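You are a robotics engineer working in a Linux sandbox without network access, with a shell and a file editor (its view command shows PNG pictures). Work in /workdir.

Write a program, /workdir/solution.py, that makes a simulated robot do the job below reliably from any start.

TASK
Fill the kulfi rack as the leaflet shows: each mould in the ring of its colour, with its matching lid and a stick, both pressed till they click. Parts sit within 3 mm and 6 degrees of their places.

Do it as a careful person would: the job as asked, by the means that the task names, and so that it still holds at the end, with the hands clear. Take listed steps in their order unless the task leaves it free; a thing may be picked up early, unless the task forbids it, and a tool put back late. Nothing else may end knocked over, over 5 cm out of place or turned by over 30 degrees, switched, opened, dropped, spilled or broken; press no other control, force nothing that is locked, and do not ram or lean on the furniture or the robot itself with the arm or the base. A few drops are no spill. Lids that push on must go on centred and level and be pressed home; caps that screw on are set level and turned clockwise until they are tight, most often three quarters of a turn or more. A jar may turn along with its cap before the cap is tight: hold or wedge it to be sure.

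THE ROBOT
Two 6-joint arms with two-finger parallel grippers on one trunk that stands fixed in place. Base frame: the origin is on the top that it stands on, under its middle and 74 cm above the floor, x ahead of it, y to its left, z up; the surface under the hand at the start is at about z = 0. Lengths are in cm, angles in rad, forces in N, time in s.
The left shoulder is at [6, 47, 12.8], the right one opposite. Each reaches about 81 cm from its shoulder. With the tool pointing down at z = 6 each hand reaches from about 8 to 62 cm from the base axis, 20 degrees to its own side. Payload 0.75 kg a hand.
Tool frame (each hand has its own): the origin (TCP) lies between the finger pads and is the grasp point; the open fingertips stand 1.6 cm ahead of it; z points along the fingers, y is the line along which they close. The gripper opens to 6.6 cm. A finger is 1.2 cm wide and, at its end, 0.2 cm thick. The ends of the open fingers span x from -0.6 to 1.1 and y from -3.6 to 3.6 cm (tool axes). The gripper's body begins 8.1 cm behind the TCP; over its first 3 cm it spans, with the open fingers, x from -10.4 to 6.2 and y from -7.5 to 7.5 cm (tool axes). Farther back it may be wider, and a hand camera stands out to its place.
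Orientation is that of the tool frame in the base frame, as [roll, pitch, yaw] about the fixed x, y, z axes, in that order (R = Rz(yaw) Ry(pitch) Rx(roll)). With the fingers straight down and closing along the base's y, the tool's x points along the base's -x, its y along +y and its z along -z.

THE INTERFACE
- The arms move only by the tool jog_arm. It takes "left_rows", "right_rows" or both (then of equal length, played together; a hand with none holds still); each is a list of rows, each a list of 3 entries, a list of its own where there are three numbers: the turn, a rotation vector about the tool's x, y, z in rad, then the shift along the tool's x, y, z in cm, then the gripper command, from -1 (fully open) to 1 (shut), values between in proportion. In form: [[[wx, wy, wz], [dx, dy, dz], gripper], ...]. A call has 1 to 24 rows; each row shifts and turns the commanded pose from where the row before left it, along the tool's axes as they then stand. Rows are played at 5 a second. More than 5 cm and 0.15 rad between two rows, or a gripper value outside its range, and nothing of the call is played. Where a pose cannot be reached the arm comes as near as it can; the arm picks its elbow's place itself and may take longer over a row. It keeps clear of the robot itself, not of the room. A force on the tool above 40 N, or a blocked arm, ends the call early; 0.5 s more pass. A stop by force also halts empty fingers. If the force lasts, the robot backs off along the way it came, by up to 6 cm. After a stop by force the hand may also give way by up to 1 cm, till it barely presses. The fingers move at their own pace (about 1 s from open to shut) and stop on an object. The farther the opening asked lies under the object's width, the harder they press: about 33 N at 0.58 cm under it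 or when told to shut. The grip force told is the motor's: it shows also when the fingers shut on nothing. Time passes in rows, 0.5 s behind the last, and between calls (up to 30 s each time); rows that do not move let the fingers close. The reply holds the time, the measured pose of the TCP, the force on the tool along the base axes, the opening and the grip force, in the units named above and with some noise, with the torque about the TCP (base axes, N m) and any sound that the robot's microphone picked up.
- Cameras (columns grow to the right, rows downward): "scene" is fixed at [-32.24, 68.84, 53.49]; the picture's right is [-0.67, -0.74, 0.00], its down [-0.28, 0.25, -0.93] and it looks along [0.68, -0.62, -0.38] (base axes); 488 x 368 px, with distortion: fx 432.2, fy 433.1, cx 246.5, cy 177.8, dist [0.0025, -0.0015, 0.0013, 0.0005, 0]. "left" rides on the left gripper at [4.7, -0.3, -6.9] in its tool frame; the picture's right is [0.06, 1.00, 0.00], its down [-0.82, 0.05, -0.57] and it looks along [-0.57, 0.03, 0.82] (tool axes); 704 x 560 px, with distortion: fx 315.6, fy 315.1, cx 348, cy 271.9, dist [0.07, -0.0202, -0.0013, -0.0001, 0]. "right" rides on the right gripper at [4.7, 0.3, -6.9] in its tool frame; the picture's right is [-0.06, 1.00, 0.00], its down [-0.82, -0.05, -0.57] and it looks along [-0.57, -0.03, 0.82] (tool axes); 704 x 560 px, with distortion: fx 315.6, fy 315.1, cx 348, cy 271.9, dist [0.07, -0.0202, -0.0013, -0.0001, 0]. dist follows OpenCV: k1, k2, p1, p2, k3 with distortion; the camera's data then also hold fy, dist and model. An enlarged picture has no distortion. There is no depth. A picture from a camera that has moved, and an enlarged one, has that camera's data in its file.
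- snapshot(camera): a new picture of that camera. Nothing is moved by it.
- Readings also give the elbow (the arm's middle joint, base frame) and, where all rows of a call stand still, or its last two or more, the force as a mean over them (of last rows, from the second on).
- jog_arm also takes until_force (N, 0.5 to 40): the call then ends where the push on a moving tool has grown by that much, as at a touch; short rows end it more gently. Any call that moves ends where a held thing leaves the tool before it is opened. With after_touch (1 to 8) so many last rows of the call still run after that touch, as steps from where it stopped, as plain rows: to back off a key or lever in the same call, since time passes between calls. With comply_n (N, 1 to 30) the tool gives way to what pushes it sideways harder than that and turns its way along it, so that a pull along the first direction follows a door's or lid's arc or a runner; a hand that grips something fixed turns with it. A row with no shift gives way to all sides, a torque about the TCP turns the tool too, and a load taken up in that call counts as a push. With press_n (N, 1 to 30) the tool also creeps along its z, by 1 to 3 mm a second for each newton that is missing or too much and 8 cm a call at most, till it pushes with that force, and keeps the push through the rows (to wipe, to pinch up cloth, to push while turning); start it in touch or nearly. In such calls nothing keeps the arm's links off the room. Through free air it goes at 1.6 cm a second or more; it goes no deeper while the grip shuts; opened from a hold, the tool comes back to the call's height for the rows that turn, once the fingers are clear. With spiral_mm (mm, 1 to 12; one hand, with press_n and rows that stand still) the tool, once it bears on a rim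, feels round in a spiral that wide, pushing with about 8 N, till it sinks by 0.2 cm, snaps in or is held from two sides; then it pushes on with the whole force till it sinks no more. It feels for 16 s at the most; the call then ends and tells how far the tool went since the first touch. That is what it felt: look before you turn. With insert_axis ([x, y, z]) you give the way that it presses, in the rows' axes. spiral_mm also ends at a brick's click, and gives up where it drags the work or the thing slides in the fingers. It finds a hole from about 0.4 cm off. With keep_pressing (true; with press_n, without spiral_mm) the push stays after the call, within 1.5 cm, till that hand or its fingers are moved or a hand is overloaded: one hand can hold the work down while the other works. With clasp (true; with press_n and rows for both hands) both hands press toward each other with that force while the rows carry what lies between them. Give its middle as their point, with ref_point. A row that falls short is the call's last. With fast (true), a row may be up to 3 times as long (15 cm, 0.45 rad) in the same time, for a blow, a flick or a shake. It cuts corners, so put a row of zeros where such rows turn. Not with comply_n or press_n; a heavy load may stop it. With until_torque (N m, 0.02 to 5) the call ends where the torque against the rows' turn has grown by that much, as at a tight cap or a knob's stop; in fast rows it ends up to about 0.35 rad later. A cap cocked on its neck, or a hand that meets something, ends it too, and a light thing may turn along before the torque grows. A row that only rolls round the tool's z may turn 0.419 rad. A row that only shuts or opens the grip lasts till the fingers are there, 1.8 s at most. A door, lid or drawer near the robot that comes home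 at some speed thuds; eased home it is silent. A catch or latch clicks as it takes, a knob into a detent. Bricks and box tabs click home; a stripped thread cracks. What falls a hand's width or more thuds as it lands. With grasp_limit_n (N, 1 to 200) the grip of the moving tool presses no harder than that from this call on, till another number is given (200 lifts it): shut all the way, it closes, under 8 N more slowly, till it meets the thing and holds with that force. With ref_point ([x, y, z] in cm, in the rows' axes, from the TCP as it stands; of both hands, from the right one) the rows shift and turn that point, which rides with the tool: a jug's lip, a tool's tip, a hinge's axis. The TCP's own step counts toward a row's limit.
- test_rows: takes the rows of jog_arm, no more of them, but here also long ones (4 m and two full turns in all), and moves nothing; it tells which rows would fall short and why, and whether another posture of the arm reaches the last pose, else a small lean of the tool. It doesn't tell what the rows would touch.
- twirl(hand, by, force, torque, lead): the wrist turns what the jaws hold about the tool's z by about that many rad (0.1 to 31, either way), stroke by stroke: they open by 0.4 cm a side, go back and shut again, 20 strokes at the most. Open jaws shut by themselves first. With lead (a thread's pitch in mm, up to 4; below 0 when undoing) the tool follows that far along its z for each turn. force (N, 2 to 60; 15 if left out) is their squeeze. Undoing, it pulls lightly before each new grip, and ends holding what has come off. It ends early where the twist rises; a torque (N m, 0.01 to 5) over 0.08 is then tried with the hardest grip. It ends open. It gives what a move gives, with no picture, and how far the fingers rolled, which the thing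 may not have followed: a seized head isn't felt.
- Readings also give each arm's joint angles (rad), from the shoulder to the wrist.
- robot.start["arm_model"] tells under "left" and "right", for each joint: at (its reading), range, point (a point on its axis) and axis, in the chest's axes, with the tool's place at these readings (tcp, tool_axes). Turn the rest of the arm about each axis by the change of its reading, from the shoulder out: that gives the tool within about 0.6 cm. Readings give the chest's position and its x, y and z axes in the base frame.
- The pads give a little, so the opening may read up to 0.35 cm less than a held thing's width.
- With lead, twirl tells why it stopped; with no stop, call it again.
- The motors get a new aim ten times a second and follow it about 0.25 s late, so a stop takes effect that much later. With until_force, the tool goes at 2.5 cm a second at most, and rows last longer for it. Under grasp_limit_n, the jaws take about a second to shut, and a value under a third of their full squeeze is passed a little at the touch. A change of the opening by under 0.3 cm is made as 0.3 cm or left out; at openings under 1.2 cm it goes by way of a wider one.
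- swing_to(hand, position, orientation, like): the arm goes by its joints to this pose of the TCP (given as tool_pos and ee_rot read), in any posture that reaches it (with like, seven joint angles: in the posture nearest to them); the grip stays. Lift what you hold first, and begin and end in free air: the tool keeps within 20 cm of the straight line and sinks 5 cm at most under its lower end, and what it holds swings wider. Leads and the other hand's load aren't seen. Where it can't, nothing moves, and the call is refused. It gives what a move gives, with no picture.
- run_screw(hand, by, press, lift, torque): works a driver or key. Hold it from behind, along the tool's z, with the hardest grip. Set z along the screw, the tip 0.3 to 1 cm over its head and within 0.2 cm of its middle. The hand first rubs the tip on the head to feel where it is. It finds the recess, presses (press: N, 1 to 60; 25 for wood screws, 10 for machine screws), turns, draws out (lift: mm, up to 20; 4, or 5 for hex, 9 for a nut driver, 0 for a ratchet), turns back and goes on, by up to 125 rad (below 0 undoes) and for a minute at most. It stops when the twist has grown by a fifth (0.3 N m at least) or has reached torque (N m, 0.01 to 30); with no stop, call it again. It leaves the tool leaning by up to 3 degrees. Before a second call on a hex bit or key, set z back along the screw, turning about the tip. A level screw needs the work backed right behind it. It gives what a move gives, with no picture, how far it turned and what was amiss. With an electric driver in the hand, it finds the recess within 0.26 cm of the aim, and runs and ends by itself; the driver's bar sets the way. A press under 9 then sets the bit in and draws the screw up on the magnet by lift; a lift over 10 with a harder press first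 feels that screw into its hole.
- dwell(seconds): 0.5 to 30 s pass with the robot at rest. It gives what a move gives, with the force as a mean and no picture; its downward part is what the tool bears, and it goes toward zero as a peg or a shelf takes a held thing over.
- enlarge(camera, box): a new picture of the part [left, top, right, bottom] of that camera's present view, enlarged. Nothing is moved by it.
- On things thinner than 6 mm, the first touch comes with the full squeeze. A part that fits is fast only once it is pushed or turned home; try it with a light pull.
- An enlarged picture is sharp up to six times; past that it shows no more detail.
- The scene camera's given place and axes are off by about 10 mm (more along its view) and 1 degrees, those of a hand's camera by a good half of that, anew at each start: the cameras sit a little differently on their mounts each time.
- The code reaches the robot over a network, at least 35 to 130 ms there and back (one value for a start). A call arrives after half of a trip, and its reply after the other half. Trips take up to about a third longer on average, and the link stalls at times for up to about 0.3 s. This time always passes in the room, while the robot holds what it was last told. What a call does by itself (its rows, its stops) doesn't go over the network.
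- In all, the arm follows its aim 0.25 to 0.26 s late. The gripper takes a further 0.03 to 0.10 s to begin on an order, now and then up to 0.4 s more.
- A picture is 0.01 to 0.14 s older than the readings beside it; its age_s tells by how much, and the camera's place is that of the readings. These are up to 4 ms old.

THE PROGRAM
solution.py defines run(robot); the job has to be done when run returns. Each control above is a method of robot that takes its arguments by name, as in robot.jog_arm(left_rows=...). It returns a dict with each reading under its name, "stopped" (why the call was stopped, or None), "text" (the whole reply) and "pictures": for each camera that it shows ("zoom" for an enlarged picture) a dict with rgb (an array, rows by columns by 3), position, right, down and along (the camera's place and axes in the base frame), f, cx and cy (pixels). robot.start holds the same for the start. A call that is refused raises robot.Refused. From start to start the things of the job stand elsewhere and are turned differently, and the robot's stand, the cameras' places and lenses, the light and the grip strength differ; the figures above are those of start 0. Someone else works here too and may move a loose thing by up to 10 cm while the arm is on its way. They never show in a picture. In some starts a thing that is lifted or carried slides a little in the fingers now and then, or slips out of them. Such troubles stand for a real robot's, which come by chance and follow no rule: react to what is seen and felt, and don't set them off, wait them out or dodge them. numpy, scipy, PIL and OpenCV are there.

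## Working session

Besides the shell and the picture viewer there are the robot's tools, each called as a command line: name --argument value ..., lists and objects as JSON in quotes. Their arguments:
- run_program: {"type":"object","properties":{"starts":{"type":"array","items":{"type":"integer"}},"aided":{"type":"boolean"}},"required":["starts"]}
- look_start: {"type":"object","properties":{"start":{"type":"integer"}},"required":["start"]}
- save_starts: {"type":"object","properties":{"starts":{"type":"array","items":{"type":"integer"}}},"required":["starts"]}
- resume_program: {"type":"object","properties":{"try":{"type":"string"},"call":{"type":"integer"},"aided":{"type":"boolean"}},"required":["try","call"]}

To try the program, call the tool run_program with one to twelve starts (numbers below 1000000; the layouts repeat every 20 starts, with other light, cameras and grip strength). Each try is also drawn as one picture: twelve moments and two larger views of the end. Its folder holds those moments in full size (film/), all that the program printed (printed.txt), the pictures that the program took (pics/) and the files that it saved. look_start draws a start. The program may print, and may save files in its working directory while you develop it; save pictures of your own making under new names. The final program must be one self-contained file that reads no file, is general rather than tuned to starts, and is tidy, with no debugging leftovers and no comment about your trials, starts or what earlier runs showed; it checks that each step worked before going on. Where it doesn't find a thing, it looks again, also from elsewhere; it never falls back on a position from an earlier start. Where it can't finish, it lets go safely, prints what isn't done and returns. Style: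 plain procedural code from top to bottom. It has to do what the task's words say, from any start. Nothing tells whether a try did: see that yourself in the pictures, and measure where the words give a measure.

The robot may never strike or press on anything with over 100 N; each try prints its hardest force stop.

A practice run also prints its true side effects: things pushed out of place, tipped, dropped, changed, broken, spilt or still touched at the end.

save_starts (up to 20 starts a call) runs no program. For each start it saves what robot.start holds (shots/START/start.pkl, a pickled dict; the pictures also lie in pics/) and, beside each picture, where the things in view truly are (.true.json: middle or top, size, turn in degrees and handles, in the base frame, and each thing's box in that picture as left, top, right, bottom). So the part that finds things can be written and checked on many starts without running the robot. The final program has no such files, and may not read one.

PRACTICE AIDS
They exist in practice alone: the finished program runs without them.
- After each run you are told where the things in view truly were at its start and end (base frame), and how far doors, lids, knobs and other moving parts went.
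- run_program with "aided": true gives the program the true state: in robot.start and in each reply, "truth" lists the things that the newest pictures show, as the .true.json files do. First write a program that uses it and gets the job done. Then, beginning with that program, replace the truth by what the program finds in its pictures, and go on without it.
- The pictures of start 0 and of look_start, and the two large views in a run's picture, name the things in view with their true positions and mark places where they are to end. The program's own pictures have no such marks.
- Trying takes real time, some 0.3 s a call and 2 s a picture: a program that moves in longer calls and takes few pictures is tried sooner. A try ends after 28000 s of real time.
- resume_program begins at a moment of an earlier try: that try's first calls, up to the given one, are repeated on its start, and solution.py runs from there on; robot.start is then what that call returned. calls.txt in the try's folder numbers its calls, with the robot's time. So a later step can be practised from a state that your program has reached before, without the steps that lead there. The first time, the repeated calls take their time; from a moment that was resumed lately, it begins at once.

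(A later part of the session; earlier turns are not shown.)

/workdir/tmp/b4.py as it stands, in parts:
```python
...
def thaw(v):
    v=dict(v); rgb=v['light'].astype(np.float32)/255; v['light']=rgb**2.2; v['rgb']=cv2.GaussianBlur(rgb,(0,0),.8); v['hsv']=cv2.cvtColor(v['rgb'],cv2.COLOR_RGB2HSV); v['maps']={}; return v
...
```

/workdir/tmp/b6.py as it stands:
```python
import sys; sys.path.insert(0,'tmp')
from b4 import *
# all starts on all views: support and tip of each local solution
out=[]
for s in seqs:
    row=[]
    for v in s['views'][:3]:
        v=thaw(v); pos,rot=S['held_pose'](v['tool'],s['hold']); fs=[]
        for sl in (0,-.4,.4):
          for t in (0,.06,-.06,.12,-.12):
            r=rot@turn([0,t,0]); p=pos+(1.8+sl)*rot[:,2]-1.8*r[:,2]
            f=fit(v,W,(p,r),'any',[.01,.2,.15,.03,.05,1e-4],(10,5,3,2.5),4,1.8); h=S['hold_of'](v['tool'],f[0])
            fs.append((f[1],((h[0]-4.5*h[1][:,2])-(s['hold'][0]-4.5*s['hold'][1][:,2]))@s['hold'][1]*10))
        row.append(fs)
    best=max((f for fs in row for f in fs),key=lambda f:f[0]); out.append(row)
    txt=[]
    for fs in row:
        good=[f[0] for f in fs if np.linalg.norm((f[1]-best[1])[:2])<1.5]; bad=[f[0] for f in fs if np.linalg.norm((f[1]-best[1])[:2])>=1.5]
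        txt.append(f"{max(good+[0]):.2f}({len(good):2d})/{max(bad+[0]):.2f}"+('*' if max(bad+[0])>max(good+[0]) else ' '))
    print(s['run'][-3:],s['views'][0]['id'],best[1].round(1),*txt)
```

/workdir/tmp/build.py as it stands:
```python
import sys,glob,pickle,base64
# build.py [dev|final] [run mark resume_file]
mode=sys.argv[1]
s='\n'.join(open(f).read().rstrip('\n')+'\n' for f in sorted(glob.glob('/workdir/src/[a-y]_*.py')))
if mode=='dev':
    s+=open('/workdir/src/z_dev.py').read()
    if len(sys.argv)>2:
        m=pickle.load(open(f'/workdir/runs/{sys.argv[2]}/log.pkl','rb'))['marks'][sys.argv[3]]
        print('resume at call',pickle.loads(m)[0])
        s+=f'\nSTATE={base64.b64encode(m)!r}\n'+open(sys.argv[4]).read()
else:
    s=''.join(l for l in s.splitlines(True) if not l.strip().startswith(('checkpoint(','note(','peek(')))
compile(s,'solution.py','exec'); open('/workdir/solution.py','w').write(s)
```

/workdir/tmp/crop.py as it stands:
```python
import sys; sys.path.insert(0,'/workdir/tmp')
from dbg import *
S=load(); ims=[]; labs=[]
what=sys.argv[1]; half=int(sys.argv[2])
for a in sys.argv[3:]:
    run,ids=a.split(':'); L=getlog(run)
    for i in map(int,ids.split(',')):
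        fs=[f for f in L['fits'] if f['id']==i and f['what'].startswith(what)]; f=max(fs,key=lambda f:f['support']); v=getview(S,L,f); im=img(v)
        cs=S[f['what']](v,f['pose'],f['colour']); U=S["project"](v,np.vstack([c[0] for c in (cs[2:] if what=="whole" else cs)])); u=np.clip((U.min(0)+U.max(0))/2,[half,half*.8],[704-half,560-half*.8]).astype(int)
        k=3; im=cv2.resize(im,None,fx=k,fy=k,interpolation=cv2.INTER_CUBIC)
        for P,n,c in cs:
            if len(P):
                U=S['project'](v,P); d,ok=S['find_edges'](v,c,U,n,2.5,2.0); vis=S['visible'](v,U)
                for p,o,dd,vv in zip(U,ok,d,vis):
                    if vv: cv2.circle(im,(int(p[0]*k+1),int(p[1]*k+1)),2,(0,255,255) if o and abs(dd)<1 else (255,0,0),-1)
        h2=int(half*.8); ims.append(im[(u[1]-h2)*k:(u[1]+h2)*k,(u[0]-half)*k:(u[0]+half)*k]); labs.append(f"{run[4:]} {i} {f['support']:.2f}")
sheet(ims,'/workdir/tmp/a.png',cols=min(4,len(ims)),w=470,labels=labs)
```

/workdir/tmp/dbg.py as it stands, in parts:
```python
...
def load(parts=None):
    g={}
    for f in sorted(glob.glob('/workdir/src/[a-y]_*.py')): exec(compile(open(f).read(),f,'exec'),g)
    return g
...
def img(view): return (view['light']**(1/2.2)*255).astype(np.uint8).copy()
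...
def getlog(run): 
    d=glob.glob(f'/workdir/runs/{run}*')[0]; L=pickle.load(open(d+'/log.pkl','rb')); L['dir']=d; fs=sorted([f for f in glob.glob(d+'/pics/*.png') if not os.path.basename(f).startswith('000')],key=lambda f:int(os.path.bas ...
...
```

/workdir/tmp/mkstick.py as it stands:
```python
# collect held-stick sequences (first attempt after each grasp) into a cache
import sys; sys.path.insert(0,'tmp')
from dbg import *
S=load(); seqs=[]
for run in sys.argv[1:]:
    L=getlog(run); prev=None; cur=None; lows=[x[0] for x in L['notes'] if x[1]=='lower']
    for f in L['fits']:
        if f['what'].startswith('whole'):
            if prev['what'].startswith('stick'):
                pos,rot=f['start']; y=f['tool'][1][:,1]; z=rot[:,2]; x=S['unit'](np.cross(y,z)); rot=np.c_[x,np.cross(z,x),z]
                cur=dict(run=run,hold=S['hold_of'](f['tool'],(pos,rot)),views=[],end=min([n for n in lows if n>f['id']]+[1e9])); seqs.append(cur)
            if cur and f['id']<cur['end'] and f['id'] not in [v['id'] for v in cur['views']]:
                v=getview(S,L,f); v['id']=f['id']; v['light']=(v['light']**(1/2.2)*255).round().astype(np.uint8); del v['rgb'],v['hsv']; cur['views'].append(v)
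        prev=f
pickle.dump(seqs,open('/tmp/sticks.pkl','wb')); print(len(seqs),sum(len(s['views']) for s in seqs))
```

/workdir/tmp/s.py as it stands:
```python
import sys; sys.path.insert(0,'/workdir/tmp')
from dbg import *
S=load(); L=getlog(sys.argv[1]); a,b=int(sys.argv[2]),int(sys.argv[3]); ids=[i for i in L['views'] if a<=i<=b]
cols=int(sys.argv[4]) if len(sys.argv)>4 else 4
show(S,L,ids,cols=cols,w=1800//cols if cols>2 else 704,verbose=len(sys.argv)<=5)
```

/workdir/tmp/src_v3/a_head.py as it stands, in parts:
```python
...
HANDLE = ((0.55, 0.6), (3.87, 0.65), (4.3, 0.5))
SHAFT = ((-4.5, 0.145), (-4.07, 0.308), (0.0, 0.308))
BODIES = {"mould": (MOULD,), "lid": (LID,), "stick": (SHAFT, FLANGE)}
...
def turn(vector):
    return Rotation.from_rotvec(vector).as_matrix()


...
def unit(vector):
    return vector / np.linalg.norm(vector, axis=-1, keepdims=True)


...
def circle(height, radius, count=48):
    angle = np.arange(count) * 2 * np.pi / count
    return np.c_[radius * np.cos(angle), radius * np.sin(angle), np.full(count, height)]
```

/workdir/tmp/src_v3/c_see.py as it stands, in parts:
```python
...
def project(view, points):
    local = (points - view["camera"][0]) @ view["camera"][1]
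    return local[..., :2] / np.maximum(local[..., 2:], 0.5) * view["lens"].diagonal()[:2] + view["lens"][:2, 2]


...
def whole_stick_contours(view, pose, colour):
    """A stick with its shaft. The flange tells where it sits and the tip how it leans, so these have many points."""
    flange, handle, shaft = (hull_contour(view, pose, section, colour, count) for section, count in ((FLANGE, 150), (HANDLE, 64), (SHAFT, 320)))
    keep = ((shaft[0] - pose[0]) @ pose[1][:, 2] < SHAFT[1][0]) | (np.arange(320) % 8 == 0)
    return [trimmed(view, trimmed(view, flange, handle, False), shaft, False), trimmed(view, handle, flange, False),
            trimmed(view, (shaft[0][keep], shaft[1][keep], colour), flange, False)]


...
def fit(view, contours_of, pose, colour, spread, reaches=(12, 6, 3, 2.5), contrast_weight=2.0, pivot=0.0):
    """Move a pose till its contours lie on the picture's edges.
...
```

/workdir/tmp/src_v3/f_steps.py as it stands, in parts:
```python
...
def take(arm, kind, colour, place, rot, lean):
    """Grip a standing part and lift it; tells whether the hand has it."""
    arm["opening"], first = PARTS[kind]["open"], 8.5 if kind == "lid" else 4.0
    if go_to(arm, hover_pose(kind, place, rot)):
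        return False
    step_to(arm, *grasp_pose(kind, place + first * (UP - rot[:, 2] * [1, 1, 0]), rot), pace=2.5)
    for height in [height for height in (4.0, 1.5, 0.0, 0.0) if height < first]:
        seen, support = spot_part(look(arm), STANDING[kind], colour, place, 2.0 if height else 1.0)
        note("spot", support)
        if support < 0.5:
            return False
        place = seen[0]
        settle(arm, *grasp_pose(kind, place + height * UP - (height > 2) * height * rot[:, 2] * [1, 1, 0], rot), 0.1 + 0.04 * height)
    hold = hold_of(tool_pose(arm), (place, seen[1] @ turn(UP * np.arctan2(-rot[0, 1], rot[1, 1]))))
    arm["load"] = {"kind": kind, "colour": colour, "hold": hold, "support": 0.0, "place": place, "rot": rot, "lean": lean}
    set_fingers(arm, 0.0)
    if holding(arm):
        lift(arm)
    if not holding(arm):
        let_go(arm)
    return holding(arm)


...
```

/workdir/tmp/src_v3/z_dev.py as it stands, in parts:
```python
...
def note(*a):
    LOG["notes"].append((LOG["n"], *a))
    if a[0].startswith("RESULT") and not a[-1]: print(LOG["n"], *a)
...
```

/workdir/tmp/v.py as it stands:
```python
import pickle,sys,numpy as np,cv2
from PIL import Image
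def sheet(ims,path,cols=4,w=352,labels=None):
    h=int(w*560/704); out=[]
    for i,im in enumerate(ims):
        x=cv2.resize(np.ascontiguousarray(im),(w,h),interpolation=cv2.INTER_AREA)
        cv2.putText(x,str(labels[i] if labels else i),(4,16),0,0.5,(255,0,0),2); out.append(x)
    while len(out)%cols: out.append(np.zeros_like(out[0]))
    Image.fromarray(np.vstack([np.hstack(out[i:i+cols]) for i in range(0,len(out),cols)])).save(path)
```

View /workdir/runs/021_start108/film.png

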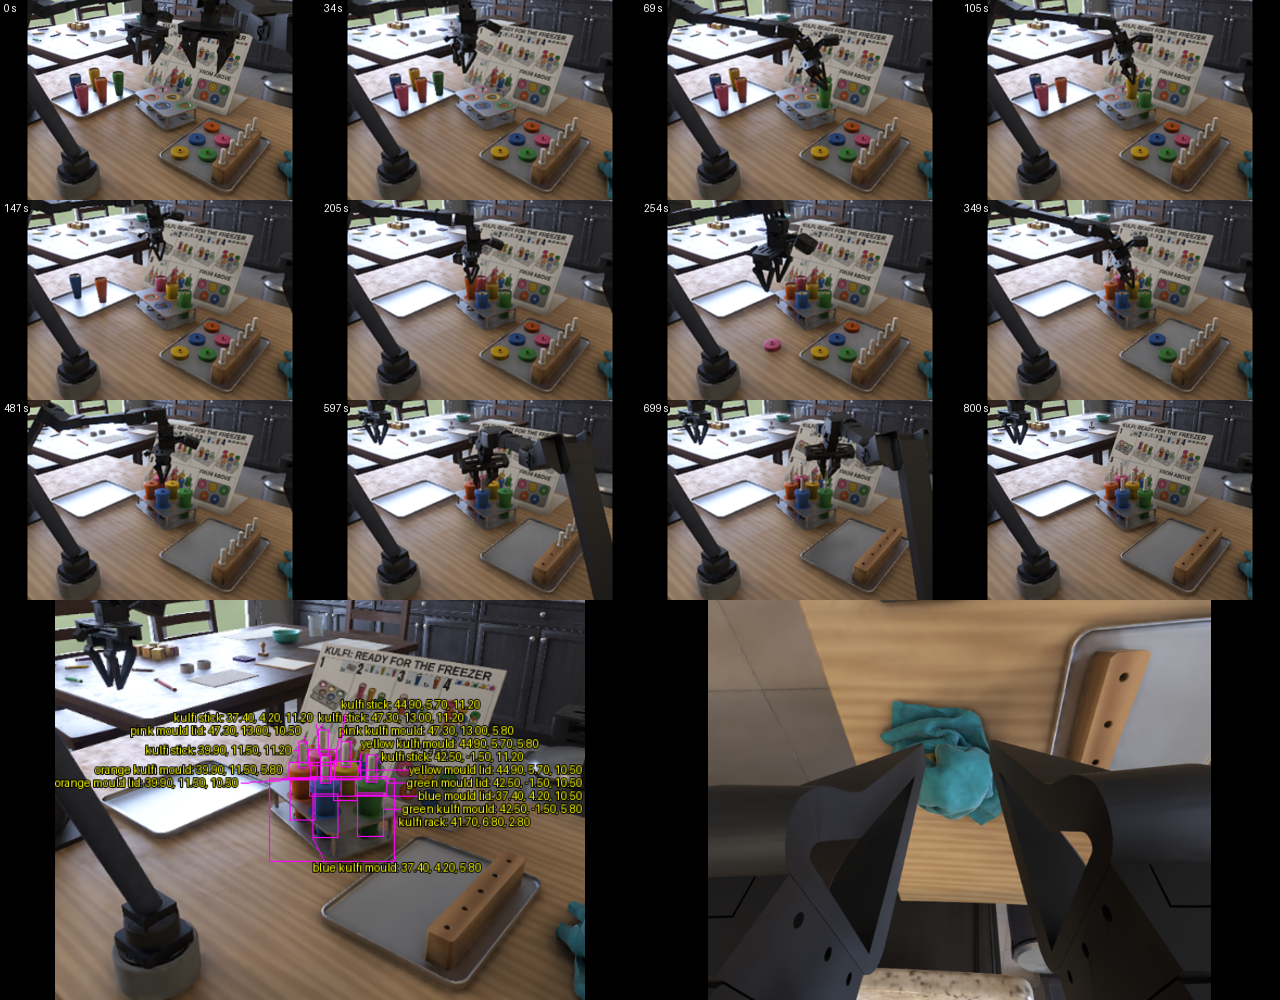

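```bash
cd /workdir; python3 - <<'E'
import sys; sys.path.insert(0,'tmp')
from dbg import *
for run in ('021_start101','021_start103','021_start112','021_start114','021_start117','020_start110'):
    L=getlog(run)
    for n,name,k,r,w in L['calls']:
        for key in r:
            if 'out of reach' in key:
                s='left' if 'left_rows' in k else 'right'
                print(run[-3:],n,s,[x.split(':')[0] for x in w[1:4]],np.array(r[s+'_tool_pos']),key[:70],str(r[key])[:90])
E
python3 tmp/crop.py whole 90 021_start101:529,531,536,546,550,553; cp tmp/a.png tmp/b.png; python3 tmp/s.py 021_start114 216 220 3 q
```

```text
101 543 left ['step_to', 'lift', 'set_in'] [46.7   7.24 19.55] left hand out of reach, approached as far as the arm can row 3 (row 3: the arm is stretched; short by 0.7 cm and 0.0 rad)
103 352 left ['travel', 'go_to', 'take'] [ 32.88 -11.68  21.02] left hand out of reach, approached as far as the arm can row 8 (row 8: the arm is stretched; short by 1.2 cm and 0.035 rad)
112 287 left ['travel', 'go_to', 'take'] [24.26 -8.11 20.84] left hand out of reach, approached as far as the arm can row 8 (row 8: the arm is stretched; short by 1.8 cm and 0.035 rad)
112 320 left ['travel', 'go_to', 'take'] [ 30.07 -12.98  21.25] left hand out of reach, approached as far as the arm can row 8 (row 8: the arm is stretched; short by 2.4 cm and 0.07 rad)
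112 621 left ['travel', 'lift', 'take'] [38.6   5.92 23.4 ] left hand out of reach, approached as far as the arm can row 2 (row 2: the arm is stretched; short by 0.3 cm and 0.0 rad)
114 274 left ['travel', 'go_to', 'take'] [ 32.16 -10.28  20.88] left hand out of reach, approached as far as the arm can row 8 (row 8: the arm is stretched; short by 2.3 cm and 0.035 rad)
117 194 left ['travel', 'go_to', 'take'] [40.78 -5.99 21.29] left hand out of reach, approached as far as the arm can row 7 (row 7: the arm is stretched; short by 1.2 cm and 0.035 rad)
117 225 left ['travel', 'go_to', 'take'] [33.26 -5.35 21.28] left hand out of reach, approached as far as the arm can row 7 (row 7: the arm is stretched; short by 0.6 cm and 0.017 rad)
117 291 left ['travel', 'go_to', 'take'] [24.57 -5.1  21.26] left hand out of reach, approached as far as the arm can row 12 (row 12: the arm is stretched; short by 0.3 cm and 0.0 rad)
110 201 left ['travel', 'go_to', 'take'] [ 28.78 -14.54  21.17] left hand out of reach, approached as far as the arm can row 7 (row 7: the arm is stretched; short by 1.1 cm and 0.035 rad)
110 241 left ['travel', 'go_to', 'take'] [31.94 -8.92 20.47] left hand out of reach, approached as far as the arm can row 8 (row 8: the arm is stretched; short by 0.8 cm and 0.017 rad)
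110 275 left ['travel', 'go_to', 'take'] [ 23.5  -10.75  21.04] left hand out of reach, approached as far as the arm can row 7 (row 7: the arm is stretched; short by 0.3 cm and 0.0 rad)
110 632 right ['step_to', 'lift', 'set_in'] [28.1   5.23 21.03] right hand out of reach, approached as far as the arm can row 3 (row 3: the arm is stretched; short by 1.3 cm and 0.0 rad)
```

View /workdir/tmp/b.png

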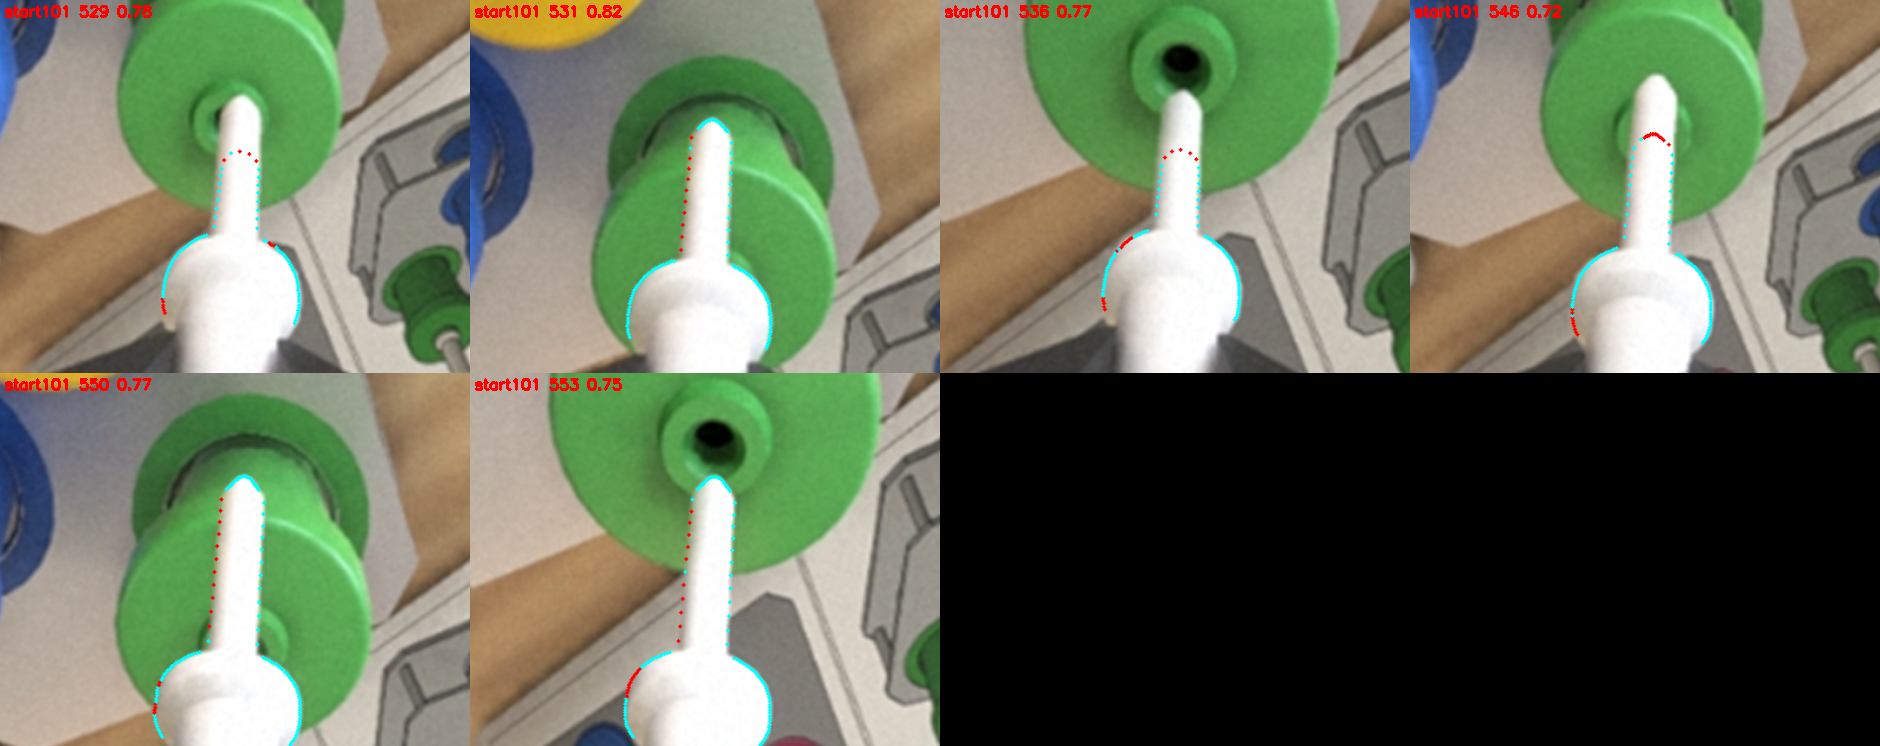

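View /workdir/tmp/a.png

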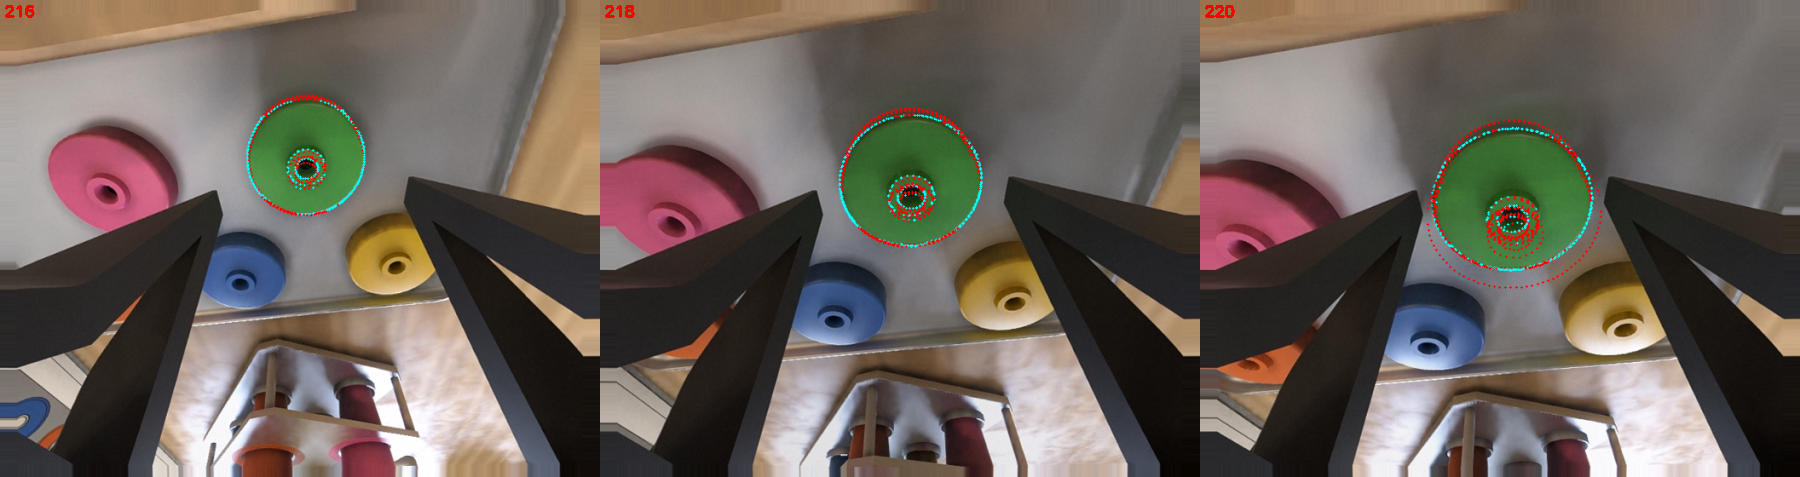

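```bash
cd /workdir; python3 tmp/n.py 021_start101 514 556 stick | cut -c1-230 | grep -A1 snap | grep -v '^--' | head -50; python3 - <<'E'
import sys; sys.path.insert(0,'tmp')
from dbg import *
S=load(); L=getlog('021_start101')
for i in (529,531,553):
    fs=[f for f in L['fits'] if f['id']==i and f['what'].startswith('whole')]
    for f in fs[:1]+sorted(fs,key=lambda f:-f['support'])[:6]:
        h=S['hold_of'](f['tool'],f['pose']); h0=S['hold_of'](f['tool'],f['start']); print(i,h0[0],h0[1][:,2],'->',h[0],h[1][:,2],round(f['support'],2))
E
```

```text
517 snap ['take', 'put_in'] stick_[33.58  4.58 11.47][1. 1.]:0.63 stick_[33.56  4.59 11.45][ 5. -2.]:0.70
      T [('kus', [33.7, 4.8, 11.4], 0)]
522 snap ['take', 'put_in'] stick_[33.61  4.6  11.49][0. 2.]:0.75 stick_[33.59  4.63 11.58][-1.  3.]:0.81
      T [('kus', [33.7, 4.8, 11.4], 0)]
529 snap ['look_past_load', 'line_up'] whole_[44.48  9.68 20.98][-6.  7.]:0.78 rack_c[37.95  6.47  5.73][1. 0.]:0.71 covere[46.24  7.36  9.74][ 1. -0.]:0.79
      T [('kus', [44.4, 10.1, 21.1], 1)]
531 snap ['look_past_load', 'line_up'] whole_[43.88  9.81 17.88][ 6. -5.]:0.82 rack_c[38.09  6.62  5.66][0. 0.]:0.70 covere[46.36  7.53  9.72][ 0. -0.]:0.78
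      T [('kus', [44.0, 10.0, 17.6], 8)]
536 snap ['look_past_load', 'line_up'] whole_[46.65  7.34 16.48][-7.  8.]:0.77 rack_c[38.06  6.55  5.71][0. 1.]:0.73 covere[46.34  7.42  9.71][1. 1.]:0.79
      T [('kus', [46.5, 7.7, 16.6], 1)]
546 snap ['look_past_load', 'line_up'] whole_[44.26  9.6  21.27][-2.  3.]:0.72 rack_c[37.93  6.45  5.71][0. 1.]:0.64 covere[46.23  7.44  9.83][1. 1.]:0.70
      T [('kus', [44.1, 10.0, 21.4], 7)]
550 snap ['look_past_load', 'line_up'] whole_[44.23  9.7  17.71][ 8. -7.]:0.77 rack_c[38.02  6.59  5.69][1. 1.]:0.73 covere[46.33  7.56  9.75][1. 0.]:0.77
      T [('kus', [44.3, 9.8, 17.5], 11)]
553 snap ['look_past_load', 'line_up'] whole_[46.43  7.61 16.91][1. 1.]:0.75 rack_c[37.96  6.6   5.87][1. 1.]:0.69 covere[46.32  7.43  9.73][1. 1.]:0.88
      T [('kus', [46.6, 7.8, 16.7], 1)]
529 [0.92 0.05 2.57] [-0.25  0.02 -0.97] -> [ 1.   -0.01  2.51] [-0.3   0.01 -0.95] 0.66
529 [0.91 0.04 2.98] [-0.19  0.02 -0.98] -> [0.8  0.01 3.  ] [-0.13  0.01 -0.99] 0.78
529 [0.79 0.05 3.  ] [-0.12  0.02 -0.99] -> [0.79 0.01 3.  ] [-0.12  0.01 -0.99] 0.77
529 [1.24 0.04 2.88] [-0.37  0.02 -0.93] -> [0.82 0.01 2.97] [-0.14  0.01 -0.99] 0.74
529 [0.82 0.06 2.18] [-0.25  0.02 -0.97] -> [ 1.   -0.01  2.47] [-0.3   0.01 -0.95] 0.7
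529 [0.92 0.06 2.15] [-0.3   0.02 -0.95] -> [ 1.01 -0.01  2.45] [-0.3   0.01 -0.95] 0.68
529 [0.91 0.03 3.48] [-0.12  0.02 -0.99] -> [0.74 0.01 3.16] [-0.05  0.01 -1.  ] 0.68
531 [0.8  0.01 3.  ] [-0.13  0.01 -0.99] -> [0.8  0.01 2.99] [-0.12  0.01 -0.99] 0.69
531 [1.03 0.01 2.96] [-0.25  0.01 -0.97] -> [ 1.   -0.    2.53] [-0.3   0.   -0.95] 0.82
531 [0.98 0.01 2.56] [-0.25  0.01 -0.97] -> [ 1.03 -0.    2.44] [-0.3   0.   -0.96] 0.81
531 [0.62 0.01 3.41] [ 0.    0.01 -1.  ] -> [0.81 0.   2.92] [-0.11  0.   -0.99] 0.77
531 [0.91 0.01 2.99] [-0.18  0.01 -0.98] -> [ 0.88 -0.    2.8 ] [-0.19  0.01 -0.98] 0.76
531 [0.75 0.01 2.61] [-0.13  0.01 -0.99] -> [ 0.89 -0.    2.74] [-0.19  0.   -0.98] 0.74
531 [0.74 0.01 3.41] [-0.07  0.01 -1.  ] -> [0.8  0.01 2.97] [-0.12  0.01 -0.99] 0.71
553 [1.17 0.01 2.44] [-0.4  -0.   -0.92] -> [1.17 0.01 2.44] [-0.4  -0.   -0.92] 0.74
553 [1.07 0.01 2.48] [-0.34 -0.   -0.94] -> [1.17 0.01 2.44] [-0.4  -0.   -0.92] 0.75
553 [1.23 0.01 2.85] [-0.34 -0.   -0.94] -> [1.18 0.01 2.42] [-0.4  -0.   -0.92] 0.75
553 [1.11 0.   2.03] [-0.45 -0.   -0.89] -> [1.18 0.01 2.4 ] [-0.4  -0.   -0.92] 0.74
553 [1.17 0.01 2.44] [-0.4  -0.   -0.92] -> [1.17 0.01 2.44] [-0.4  -0.   -0.92] 0.74
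553 [1.33 0.01 2.81] [-0.4  -0.   -0.92] -> [1.17 0.01 2.45] [-0.4  -0.   -0.92] 0.73
553 [1.27 0.01 2.4 ] [-0.45 -0.   -0.89] -> [1.17 0.01 2.44] [-0.4  -0.   -0.92] 0.72
```

```bash
cd /workdir; sed -i 's/@ pose\[1\]\[:, 2\] < SHAFT\[1\]\[0\]) |/@ pose[1][:, 2] < SHAFT[1][0] + 0.15) |/' src/c_see.py; sed -i 's/SHAFT = ((-4.5, 0.145), (-4.07, 0.308), (0.0, 0.308))/SHAFT = ((-4.5, 0.14), (-4.07, 0.3), (0.0, 0.3))/' src/a_head.py; grep -n "SHAFT\[1\]" src/*.py; cp /tmp/sticks.pkl /tmp/sticks_old.pkl; python3 tmp/mkstick.py 021_start101 021_start103 021_start108 021_start112 021_start114 021_start117 020_start102 020_start110; python3 tmp/b6.py | head -70
```

```text
src/c_see.py:200:    keep = ((shaft[0] - pose[0]) @ pose[1][:, 2] < SHAFT[1][0] + 0.15) | (np.arange(320) % 8 == 0)
54 162
101 491 [-1.1  0.1  0.6] 0.86( 8)/0.63  0.88(11)/0.70  0.70( 6)/0.68 
101 529 [-3.4  0.2  0.4] 0.67( 7)/0.72* 0.87( 8)/0.79  0.64( 7)/0.71*
101 586 [ 0.6 -1.4 -0. ] 0.74( 7)/0.56  0.70( 8)/0.55  0.68( 8)/0.54 
101 622 [-0.7 -0.7  2.1] 0.71( 5)/0.59  0.76( 6)/0.63  0.75( 5)/0.69 
101 658 [-1.1  0.8 -0.4] 0.84(10)/0.54  0.92( 8)/0.61  0.91( 8)/0.69 
101 689 [-1.3  0.7 -0.1] 0.79( 9)/0.73  0.87(11)/0.61  0.75( 6)/0.69 
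103 537 [-0.6  0.4  1.7] 0.89( 8)/0.81  0.87(11)/0.53  0.81( 9)/0.61 
103 573 [ 0.1 -0.6 -4. ] 0.80( 8)/0.60  0.83( 6)/0.62  0.80( 9)/0.76 
103 607 [-1.2 -0.3 -0.1] 0.88( 5)/0.76  0.87(13)/0.55  0.86(10)/0.62 
103 641 [-0.8  0.2 -1.4] 0.75( 7)/0.64  0.80(10)/0.63  0.78( 6)/0.71 
103 682 [ 1.  -2.   1.7] 0.82( 9)/0.64  0.79( 8)/0.61  0.81( 6)/0.64 
103 723 [-0.3 -0.3  0.7] 0.82( 5)/0.66  0.76( 7)/0.56  0.70( 6)/0.60 
103 758 [-2.1 -1.   1.6] 0.81(11)/0.58  0.90(10)/0.59  0.85( 7)/0.62 
108 495 [-1.4  0.3  1.8] 0.87(12)/0.71  0.88(10)/0.67  0.84( 8)/0.68 
108 534 [-0.6  0.2 -0.5] 0.74( 8)/0.64  0.80( 8)/0.66  0.74( 6)/0.70 
108 567 [-1.5  0.1 -0.5] 0.90(11)/0.69  0.90(12)/0.74  0.88( 9)/0.73 
108 598 [-1.6  1.4 -4.8] 0.71( 5)/0.60  0.79( 5)/0.62  0.68( 4)/0.60 
108 631 [-6.3  0.1  0.8] 0.83( 6)/0.74  0.82( 9)/0.69  0.73( 4)/0.59 
108 664 [-3.8  0.1 -2.2] 0.84(10)/0.51  0.93(10)/0.55  0.83( 6)/0.71 
112 517 [-6.5  1.7 -2.8] 0.64( 6)/0.62  0.62( 7)/0.53  0.62( 6)/0.54 
112 555 [-0.5  1.1 -1. ] 0.87( 8)/0.60  0.77( 8)/0.63  0.83( 9)/0.69 
112 588 [-2.1 -0.5 -0.8] 0.90(11)/0.59  0.88( 9)/0.68  0.84( 8)/0.66 
112 624 [-0.  -0.5 -0.9] 0.87( 9)/0.64  0.80( 9)/0.64  0.83( 8)/0.69 
112 660 [-2.  -0.3 -0.4] 0.87(10)/0.64  0.87(11)/0.67  0.82( 9)/0.65 
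112 692 [-0.4  0.5  2.1] 0.86( 6)/0.64  0.87( 7)/0.70  0.88( 6)/0.66 
112 730 [-1.  -1.  -2.3] 0.58( 9)/0.56  0.68( 9)/0.56  0.60( 5)/0.54 
112 762 [-2.9  1.4  0.7] 0.81(11)/0.58  0.92(10)/0.71  0.87( 8)/0.68 
114 508 [-1.4 -0.6 -0.8] 0.78( 6)/0.73  0.85( 9)/0.70  0.71( 4)/0.61 
114 544 [-0.1 -0.1  0.1] 0.89( 8)/0.59  0.89( 9)/0.62  0.78( 7)/0.64 
114 578 [-0.2  1.  -1.9] 0.65( 8)/0.58  0.70( 8)/0.49  0.67( 7)/0.50 
114 615 [ 0.6 -1.6  3.3] 0.71( 3)/0.65  0.73( 4)/0.69  0.65( 2)/0.64 
114 651 [ 0.8 -1.1  1.9] 0.80( 7)/0.64  0.86( 8)/0.60  0.73( 3)/0.77*
114 685 [-0.4 -0.7  1.7] 0.74( 2)/0.70  0.76( 6)/0.65  0.63( 4)/0.63*
117 448 [ 3.2 -0.9 -0.8] 0.81( 5)/0.54  0.80( 5)/0.57  0.76( 6)/0.56 
117 482 [-2.1 -0.4  0.1] 0.81( 8)/0.58  0.86( 8)/0.54  0.81(10)/0.61 
117 519 [0. 0. 2.] 0.79( 6)/0.59  0.78( 6)/0.64  0.75( 6)/0.70 
117 554 [-2.2 -0.3  0. ] 0.81( 9)/0.65  0.78( 8)/0.69  0.75( 5)/0.67 
117 587 [-1.  -0.4  1.3] 0.82( 7)/0.60  0.82( 8)/0.61  0.84( 7)/0.65 
102 483 [ 2.2 -0.6  1.3] 0.80( 8)/0.63  0.89( 9)/0.61  0.70( 5)/0.64 
102 517 [ 0.3  0.2 -1.8] 0.84(10)/0.61  0.84( 7)/0.58  0.84(10)/0.62 
102 548 [ 2.5 -2.  -0. ] 0.91( 9)/0.61  0.90( 7)/0.59  0.82( 8)/0.50 
102 583 [-0.4 -0.1  0.1] 0.87( 8)/0.62  0.87(11)/0.64  0.88( 9)/0.64 
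102 713 [-1.4  0.  -2.1] 0.82( 7)/0.64  0.77( 8)/0.59  0.84( 9)/0.55 
102 776 [-0.5 -1.   0.1] 0.77( 6)/0.62  0.89(10)/0.62  0.80( 4)/0.61 
102 818 [-0.1 -0.7 -0.3] 0.78( 8)/0.61  0.75( 7)/0.65  0.80( 7)/0.69 
102 937 [-0.2  0.4  0.1] 0.80( 8)/0.61  0.76( 9)/0.60  0.86( 8)/0.66 
102 974 [-1.7 -0.6  0.6] 0.77( 8)/0.64  0.84( 9)/0.68  0.73( 6)/0.57 
102 1011 [-2.1 -0.4 -0.1] 0.75( 9)/0.65  0.79(13)/0.50  0.67( 5)/0.57 
110 456 [-0.6  0.3  0.2] 0.70( 5)/0.53  0.88( 9)/0.63  0.54( 6)/0.49 
110 489 [-0.9 -0.  -1.4] 0.87( 8)/0.60  0.80( 9)/0.62  0.90( 9)/0.66 
110 522 [-2.9 -0.7 -0.9] 0.75(10)/0.61  0.88( 8)/0.63  0.71( 6)/0.62 
110 555 [1.6 0.2 3. ] 0.76( 5)/0.66  0.74( 7)/0.61  0.67( 3)/0.69*
110 588 [-1.5  0.4  2.9] 0.57( 2)/0.67* 0.74( 7)/0.67  0.55( 4)/0.54 
110 619 [ 1.  -0.4  3.3] 0.69( 4)/0.54  0.81( 8)/0.61  0.59( 4)/0.61*
```

```bash
cd /workdir; cat > tmp/b7.py <<'E'
import sys; sys.path.insert(0,'tmp')
from b4 import *
ims=[];labs=[]
for a in sys.argv[1:]:
    run,i,k=a.split(':'); s=[s for s in seqs if s['run'][-3:]==run and s['views'][0]['id']==int(i)][0]; v=thaw(s['views'][int(k)]); pos,rot=S['held_pose'](v['tool'],s['hold']); fs=[]
    for sl in (0,-.4,.4):
        for t in (0,.06,-.06,.12,-.12):
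            r=rot@turn([0,t,0]); p=pos+(1.8+sl)*rot[:,2]-1.8*r[:,2]
            f=fit(v,W,(p,r),'any',[.01,.2,.15,.03,.05,1e-4],(10,5,3,2.5),4,1.8); h=S['hold_of'](v['tool'],f[0])
            fs.append((f[1],((h[0]-4.5*h[1][:,2])-(s['hold'][0]-4.5*s['hold'][1][:,2]))@s['hold'][1]*10,f[0]))
    fs.sort(key=lambda f:-f[0]); two=[fs[0],next(f for f in fs if np.linalg.norm((f[1]-fs[0][1])[:2])>1.5)]
    for sup,tip,pose in two:
        im=cv2.resize(img(v),None,fx=3,fy=3,interpolation=cv2.INTER_CUBIC); cs=W(v,pose,'any'); u=S['project'](v,pos-1.5*rot[:,2]).astype(int)
        for P,n,c in cs:
            if len(P):
                U=S['project'](v,P); d,ok=S['find_edges'](v,c,U,n,2.5,4.0); vis=S['visible'](v,U)
                for p,o,dd,vv in zip(U,ok,d,vis):
                    if vv: cv2.circle(im,(int(p[0]*3+1),int(p[1]*3+1)),1,(0,255,255) if o and abs(dd)<1 else (255,0,0),-1)
        ims.append(im[max(0,u[1]-75)*3:(u[1]+75)*3,(u[0]-50)*3:(u[0]+50)*3]); labs.append(f"{a} {sup:.2f} {tip.round(1)}")
sheet(ims,'/workdir/tmp/a.png',cols=6,w=300,labels=labs)
E
python3 tmp/b7.py 101:529:0 101:529:1 103:537:0 114:651:2 110:588:0 114:615:1
```

```text
(no output)
```

View /workdir/tmp/a.png

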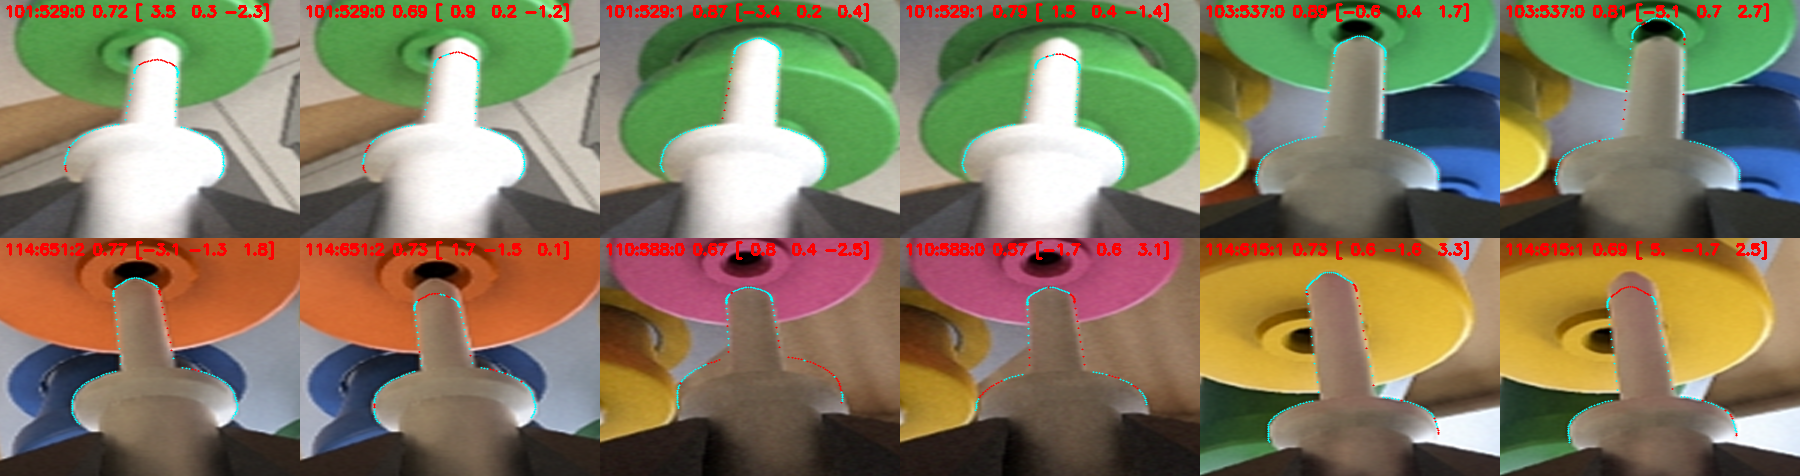

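```bash
cd /workdir; python3 - <<'E'
p='src/c_see.py'; s=open(p).read()
s=s.replace("(SHAFT, 320)))","(SHAFT, 560)))")
s=s.replace("    keep = ((shaft[0] - pose[0]) @ pose[1][:, 2] < SHAFT[1][0] + 0.15) | (np.arange(320) % 8 == 0)\n","    keep = (shaft[1] @ unit(project(view, pose[0] - pose[1][:, 2]) - project(view, pose[0])) > 0.4) | (np.arange(560) % 16 == 0)\n")
open(p,'w').write(s)
E
python3 tmp/b6.py | head -70
```

```text
101 491 [-1.   0.1  0.3] 0.86( 7)/0.57  0.87(11)/0.70  0.76( 7)/0.59 
101 529 [-3.4  0.2  0.4] 0.73( 8)/0.63  0.88( 9)/0.71  0.72( 7)/0.64 
101 586 [ 0.6 -1.6  0. ] 0.76( 7)/0.56  0.77( 6)/0.59  0.73( 6)/0.55 
101 622 [-0.5 -0.8  1.9] 0.70( 5)/0.55  0.82( 5)/0.57  0.82( 6)/0.61 
101 658 [-1.   0.7 -0.4] 0.83(10)/0.54  0.92( 8)/0.59  0.91( 8)/0.69 
101 689 [-1.3  0.7 -0.1] 0.80( 9)/0.61  0.87( 9)/0.59  0.77( 7)/0.61 
103 537 [-0.7  0.5  2.1] 0.90( 7)/0.82  0.88(10)/0.50  0.76( 8)/0.61 
103 573 [ 0.1 -0.5 -4. ] 0.82( 8)/0.50  0.85( 6)/0.73  0.81( 9)/0.82*
103 607 [-1.9 -0.3  0.8] 0.85( 5)/0.77  0.88(11)/0.66  0.81( 9)/0.58 
103 641 [-0.7 -0.2 -1.6] 0.81( 8)/0.58  0.85(10)/0.57  0.86( 7)/0.70 
103 682 [ 1.2 -2.   1.5] 0.85(10)/0.56  0.84( 8)/0.50  0.86( 6)/0.53 
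103 723 [-0.5 -0.3  1. ] 0.87( 5)/0.58  0.81( 7)/0.56  0.74( 6)/0.56 
103 758 [-2.  -1.   1.4] 0.87(10)/0.59  0.90(10)/0.59  0.80( 7)/0.60 
108 495 [-1.1  0.4  1.4] 0.88(11)/0.59  0.88(10)/0.65  0.82( 9)/0.58 
108 534 [-0.5  0.2 -0.9] 0.81( 7)/0.61  0.87( 7)/0.60  0.79( 6)/0.64 
108 567 [-1.4  0.1 -0.6] 0.91(11)/0.60  0.91(10)/0.64  0.88(10)/0.69 
108 598 [-1.5  1.4 -4.9] 0.72( 6)/0.57  0.78( 4)/0.62  0.74( 4)/0.59 
108 631 [-6.2  0.1  0.7] 0.84( 7)/0.62  0.83(10)/0.57  0.73( 4)/0.59 
108 664 [-3.7  0.1 -2.2] 0.84( 9)/0.54  0.94( 7)/0.59  0.83( 6)/0.72 
112 517 [-6.4  1.7 -2.9] 0.66( 7)/0.56  0.65( 7)/0.57  0.64( 6)/0.56 
112 555 [-0.5  1.1 -1. ] 0.88( 9)/0.54  0.84( 9)/0.55  0.88( 9)/0.66 
112 588 [-2.1 -0.6 -0.8] 0.90(10)/0.62  0.88( 8)/0.61  0.85( 7)/0.60 
112 624 [ 0.  -0.4 -0.9] 0.87( 9)/0.56  0.87( 9)/0.60  0.88( 8)/0.70 
112 660 [-1.8 -0.3 -0.5] 0.86(10)/0.62  0.87(11)/0.59  0.81( 9)/0.65 
112 692 [-0.5  0.6  2. ] 0.86( 6)/0.68  0.88( 8)/0.67  0.88( 6)/0.61 
112 730 [-1.  -1.  -2.4] 0.64( 8)/0.58  0.68( 9)/0.58  0.68( 6)/0.61 
112 762 [-2.9  1.3  0.7] 0.81(11)/0.54  0.93(10)/0.64  0.88( 8)/0.66 
114 508 [-1.8 -0.7 -0.2] 0.74( 7)/0.57  0.85( 8)/0.63  0.78( 4)/0.62 
114 544 [-0.1 -0.1  0.1] 0.90( 8)/0.60  0.90( 9)/0.49  0.85( 7)/0.72 
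114 578 [-0.1  0.9 -1.9] 0.71( 8)/0.59  0.71( 8)/0.50  0.70( 7)/0.57 
114 615 [ 0.4 -1.6  3.4] 0.74( 3)/0.59  0.79( 4)/0.61  0.74( 2)/0.58 
114 651 [ 0.7 -1.   1.9] 0.81( 6)/0.60  0.87( 8)/0.53  0.67( 3)/0.84*
114 685 [-0.5 -0.8  1.9] 0.79( 3)/0.60  0.82( 6)/0.64  0.67( 4)/0.65 
117 448 [ 3.2 -0.8 -0.8] 0.83( 6)/0.57  0.81( 5)/0.55  0.79( 4)/0.59 
117 482 [-2.1 -0.3  0.1] 0.82( 7)/0.60  0.86( 8)/0.57  0.81( 9)/0.59 
117 519 [0.1 0.1 1.9] 0.81( 6)/0.57  0.80( 6)/0.53  0.82( 6)/0.63 
117 554 [-2.4 -0.1  0.4] 0.80( 9)/0.62  0.84( 9)/0.61  0.84( 6)/0.61 
117 587 [-1.  -0.4  1.3] 0.83( 6)/0.63  0.84( 8)/0.54  0.85( 8)/0.56 
102 483 [ 2.2 -0.6  1.3] 0.81( 7)/0.63  0.89( 8)/0.61  0.74( 6)/0.56 
102 517 [-0.4  0.2  0.1] 0.86(10)/0.55  0.87(10)/0.62  0.86( 9)/0.71 
102 548 [ 2.6 -2.  -0.1] 0.89(10)/0.65  0.89( 7)/0.65  0.85( 6)/0.53 
102 583 [-0.5 -0.1  0.3] 0.87( 9)/0.53  0.89(10)/0.52  0.88( 9)/0.69 
102 713 [-1.6  0.1 -1.6] 0.90( 8)/0.68  0.90( 9)/0.65  0.84(11)/0.50 
102 776 [-0.5 -1.   0.1] 0.76( 6)/0.66  0.90( 9)/0.65  0.82( 5)/0.58 
102 818 [-0.1 -0.6 -0.2] 0.86( 9)/0.53  0.83( 7)/0.59  0.87( 8)/0.75 
102 937 [-0.3  0.4  0.3] 0.86( 9)/0.52  0.85( 8)/0.53  0.89( 8)/0.79 
102 974 [-1.7 -0.6  0.6] 0.78( 8)/0.58  0.84(10)/0.60  0.78( 4)/0.56 
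102 1011 [-2.4 -0.5  0.1] 0.72( 8)/0.68  0.79(13)/0.44  0.68( 6)/0.54 
110 456 [-0.6  0.3  0.2] 0.72( 6)/0.54  0.87(11)/0.58  0.59( 7)/0.46 
110 489 [-0.9 -0.  -1. ] 0.89( 9)/0.51  0.90( 9)/0.58  0.91( 9)/0.69 
110 522 [-2.8 -0.7 -1. ] 0.76(10)/0.62  0.89( 8)/0.61  0.76( 6)/0.53 
110 555 [1.6 0.3 3. ] 0.80( 5)/0.60  0.78( 6)/0.57  0.73( 4)/0.57 
110 588 [-1.7  0.4  3.2] 0.67( 3)/0.65  0.80( 8)/0.57  0.61( 3)/0.47 
110 619 [ 1.  -0.4  3.3] 0.77( 4)/0.56  0.84( 8)/0.56  0.58( 4)/0.53 
```

```bash
cd /workdir; python3 - <<'E'
p='src/f_steps.py'; s=open(p).read()
s=s.replace('''        note("spot", support)
        if support < 0.5:''','''        note("spot", support)
        if support < (0.5 if kind == "stick" else 0.35):''')
open(p,'w').write(s)
E
python3 tmp/build.py dev
```

```text
(no output)
```

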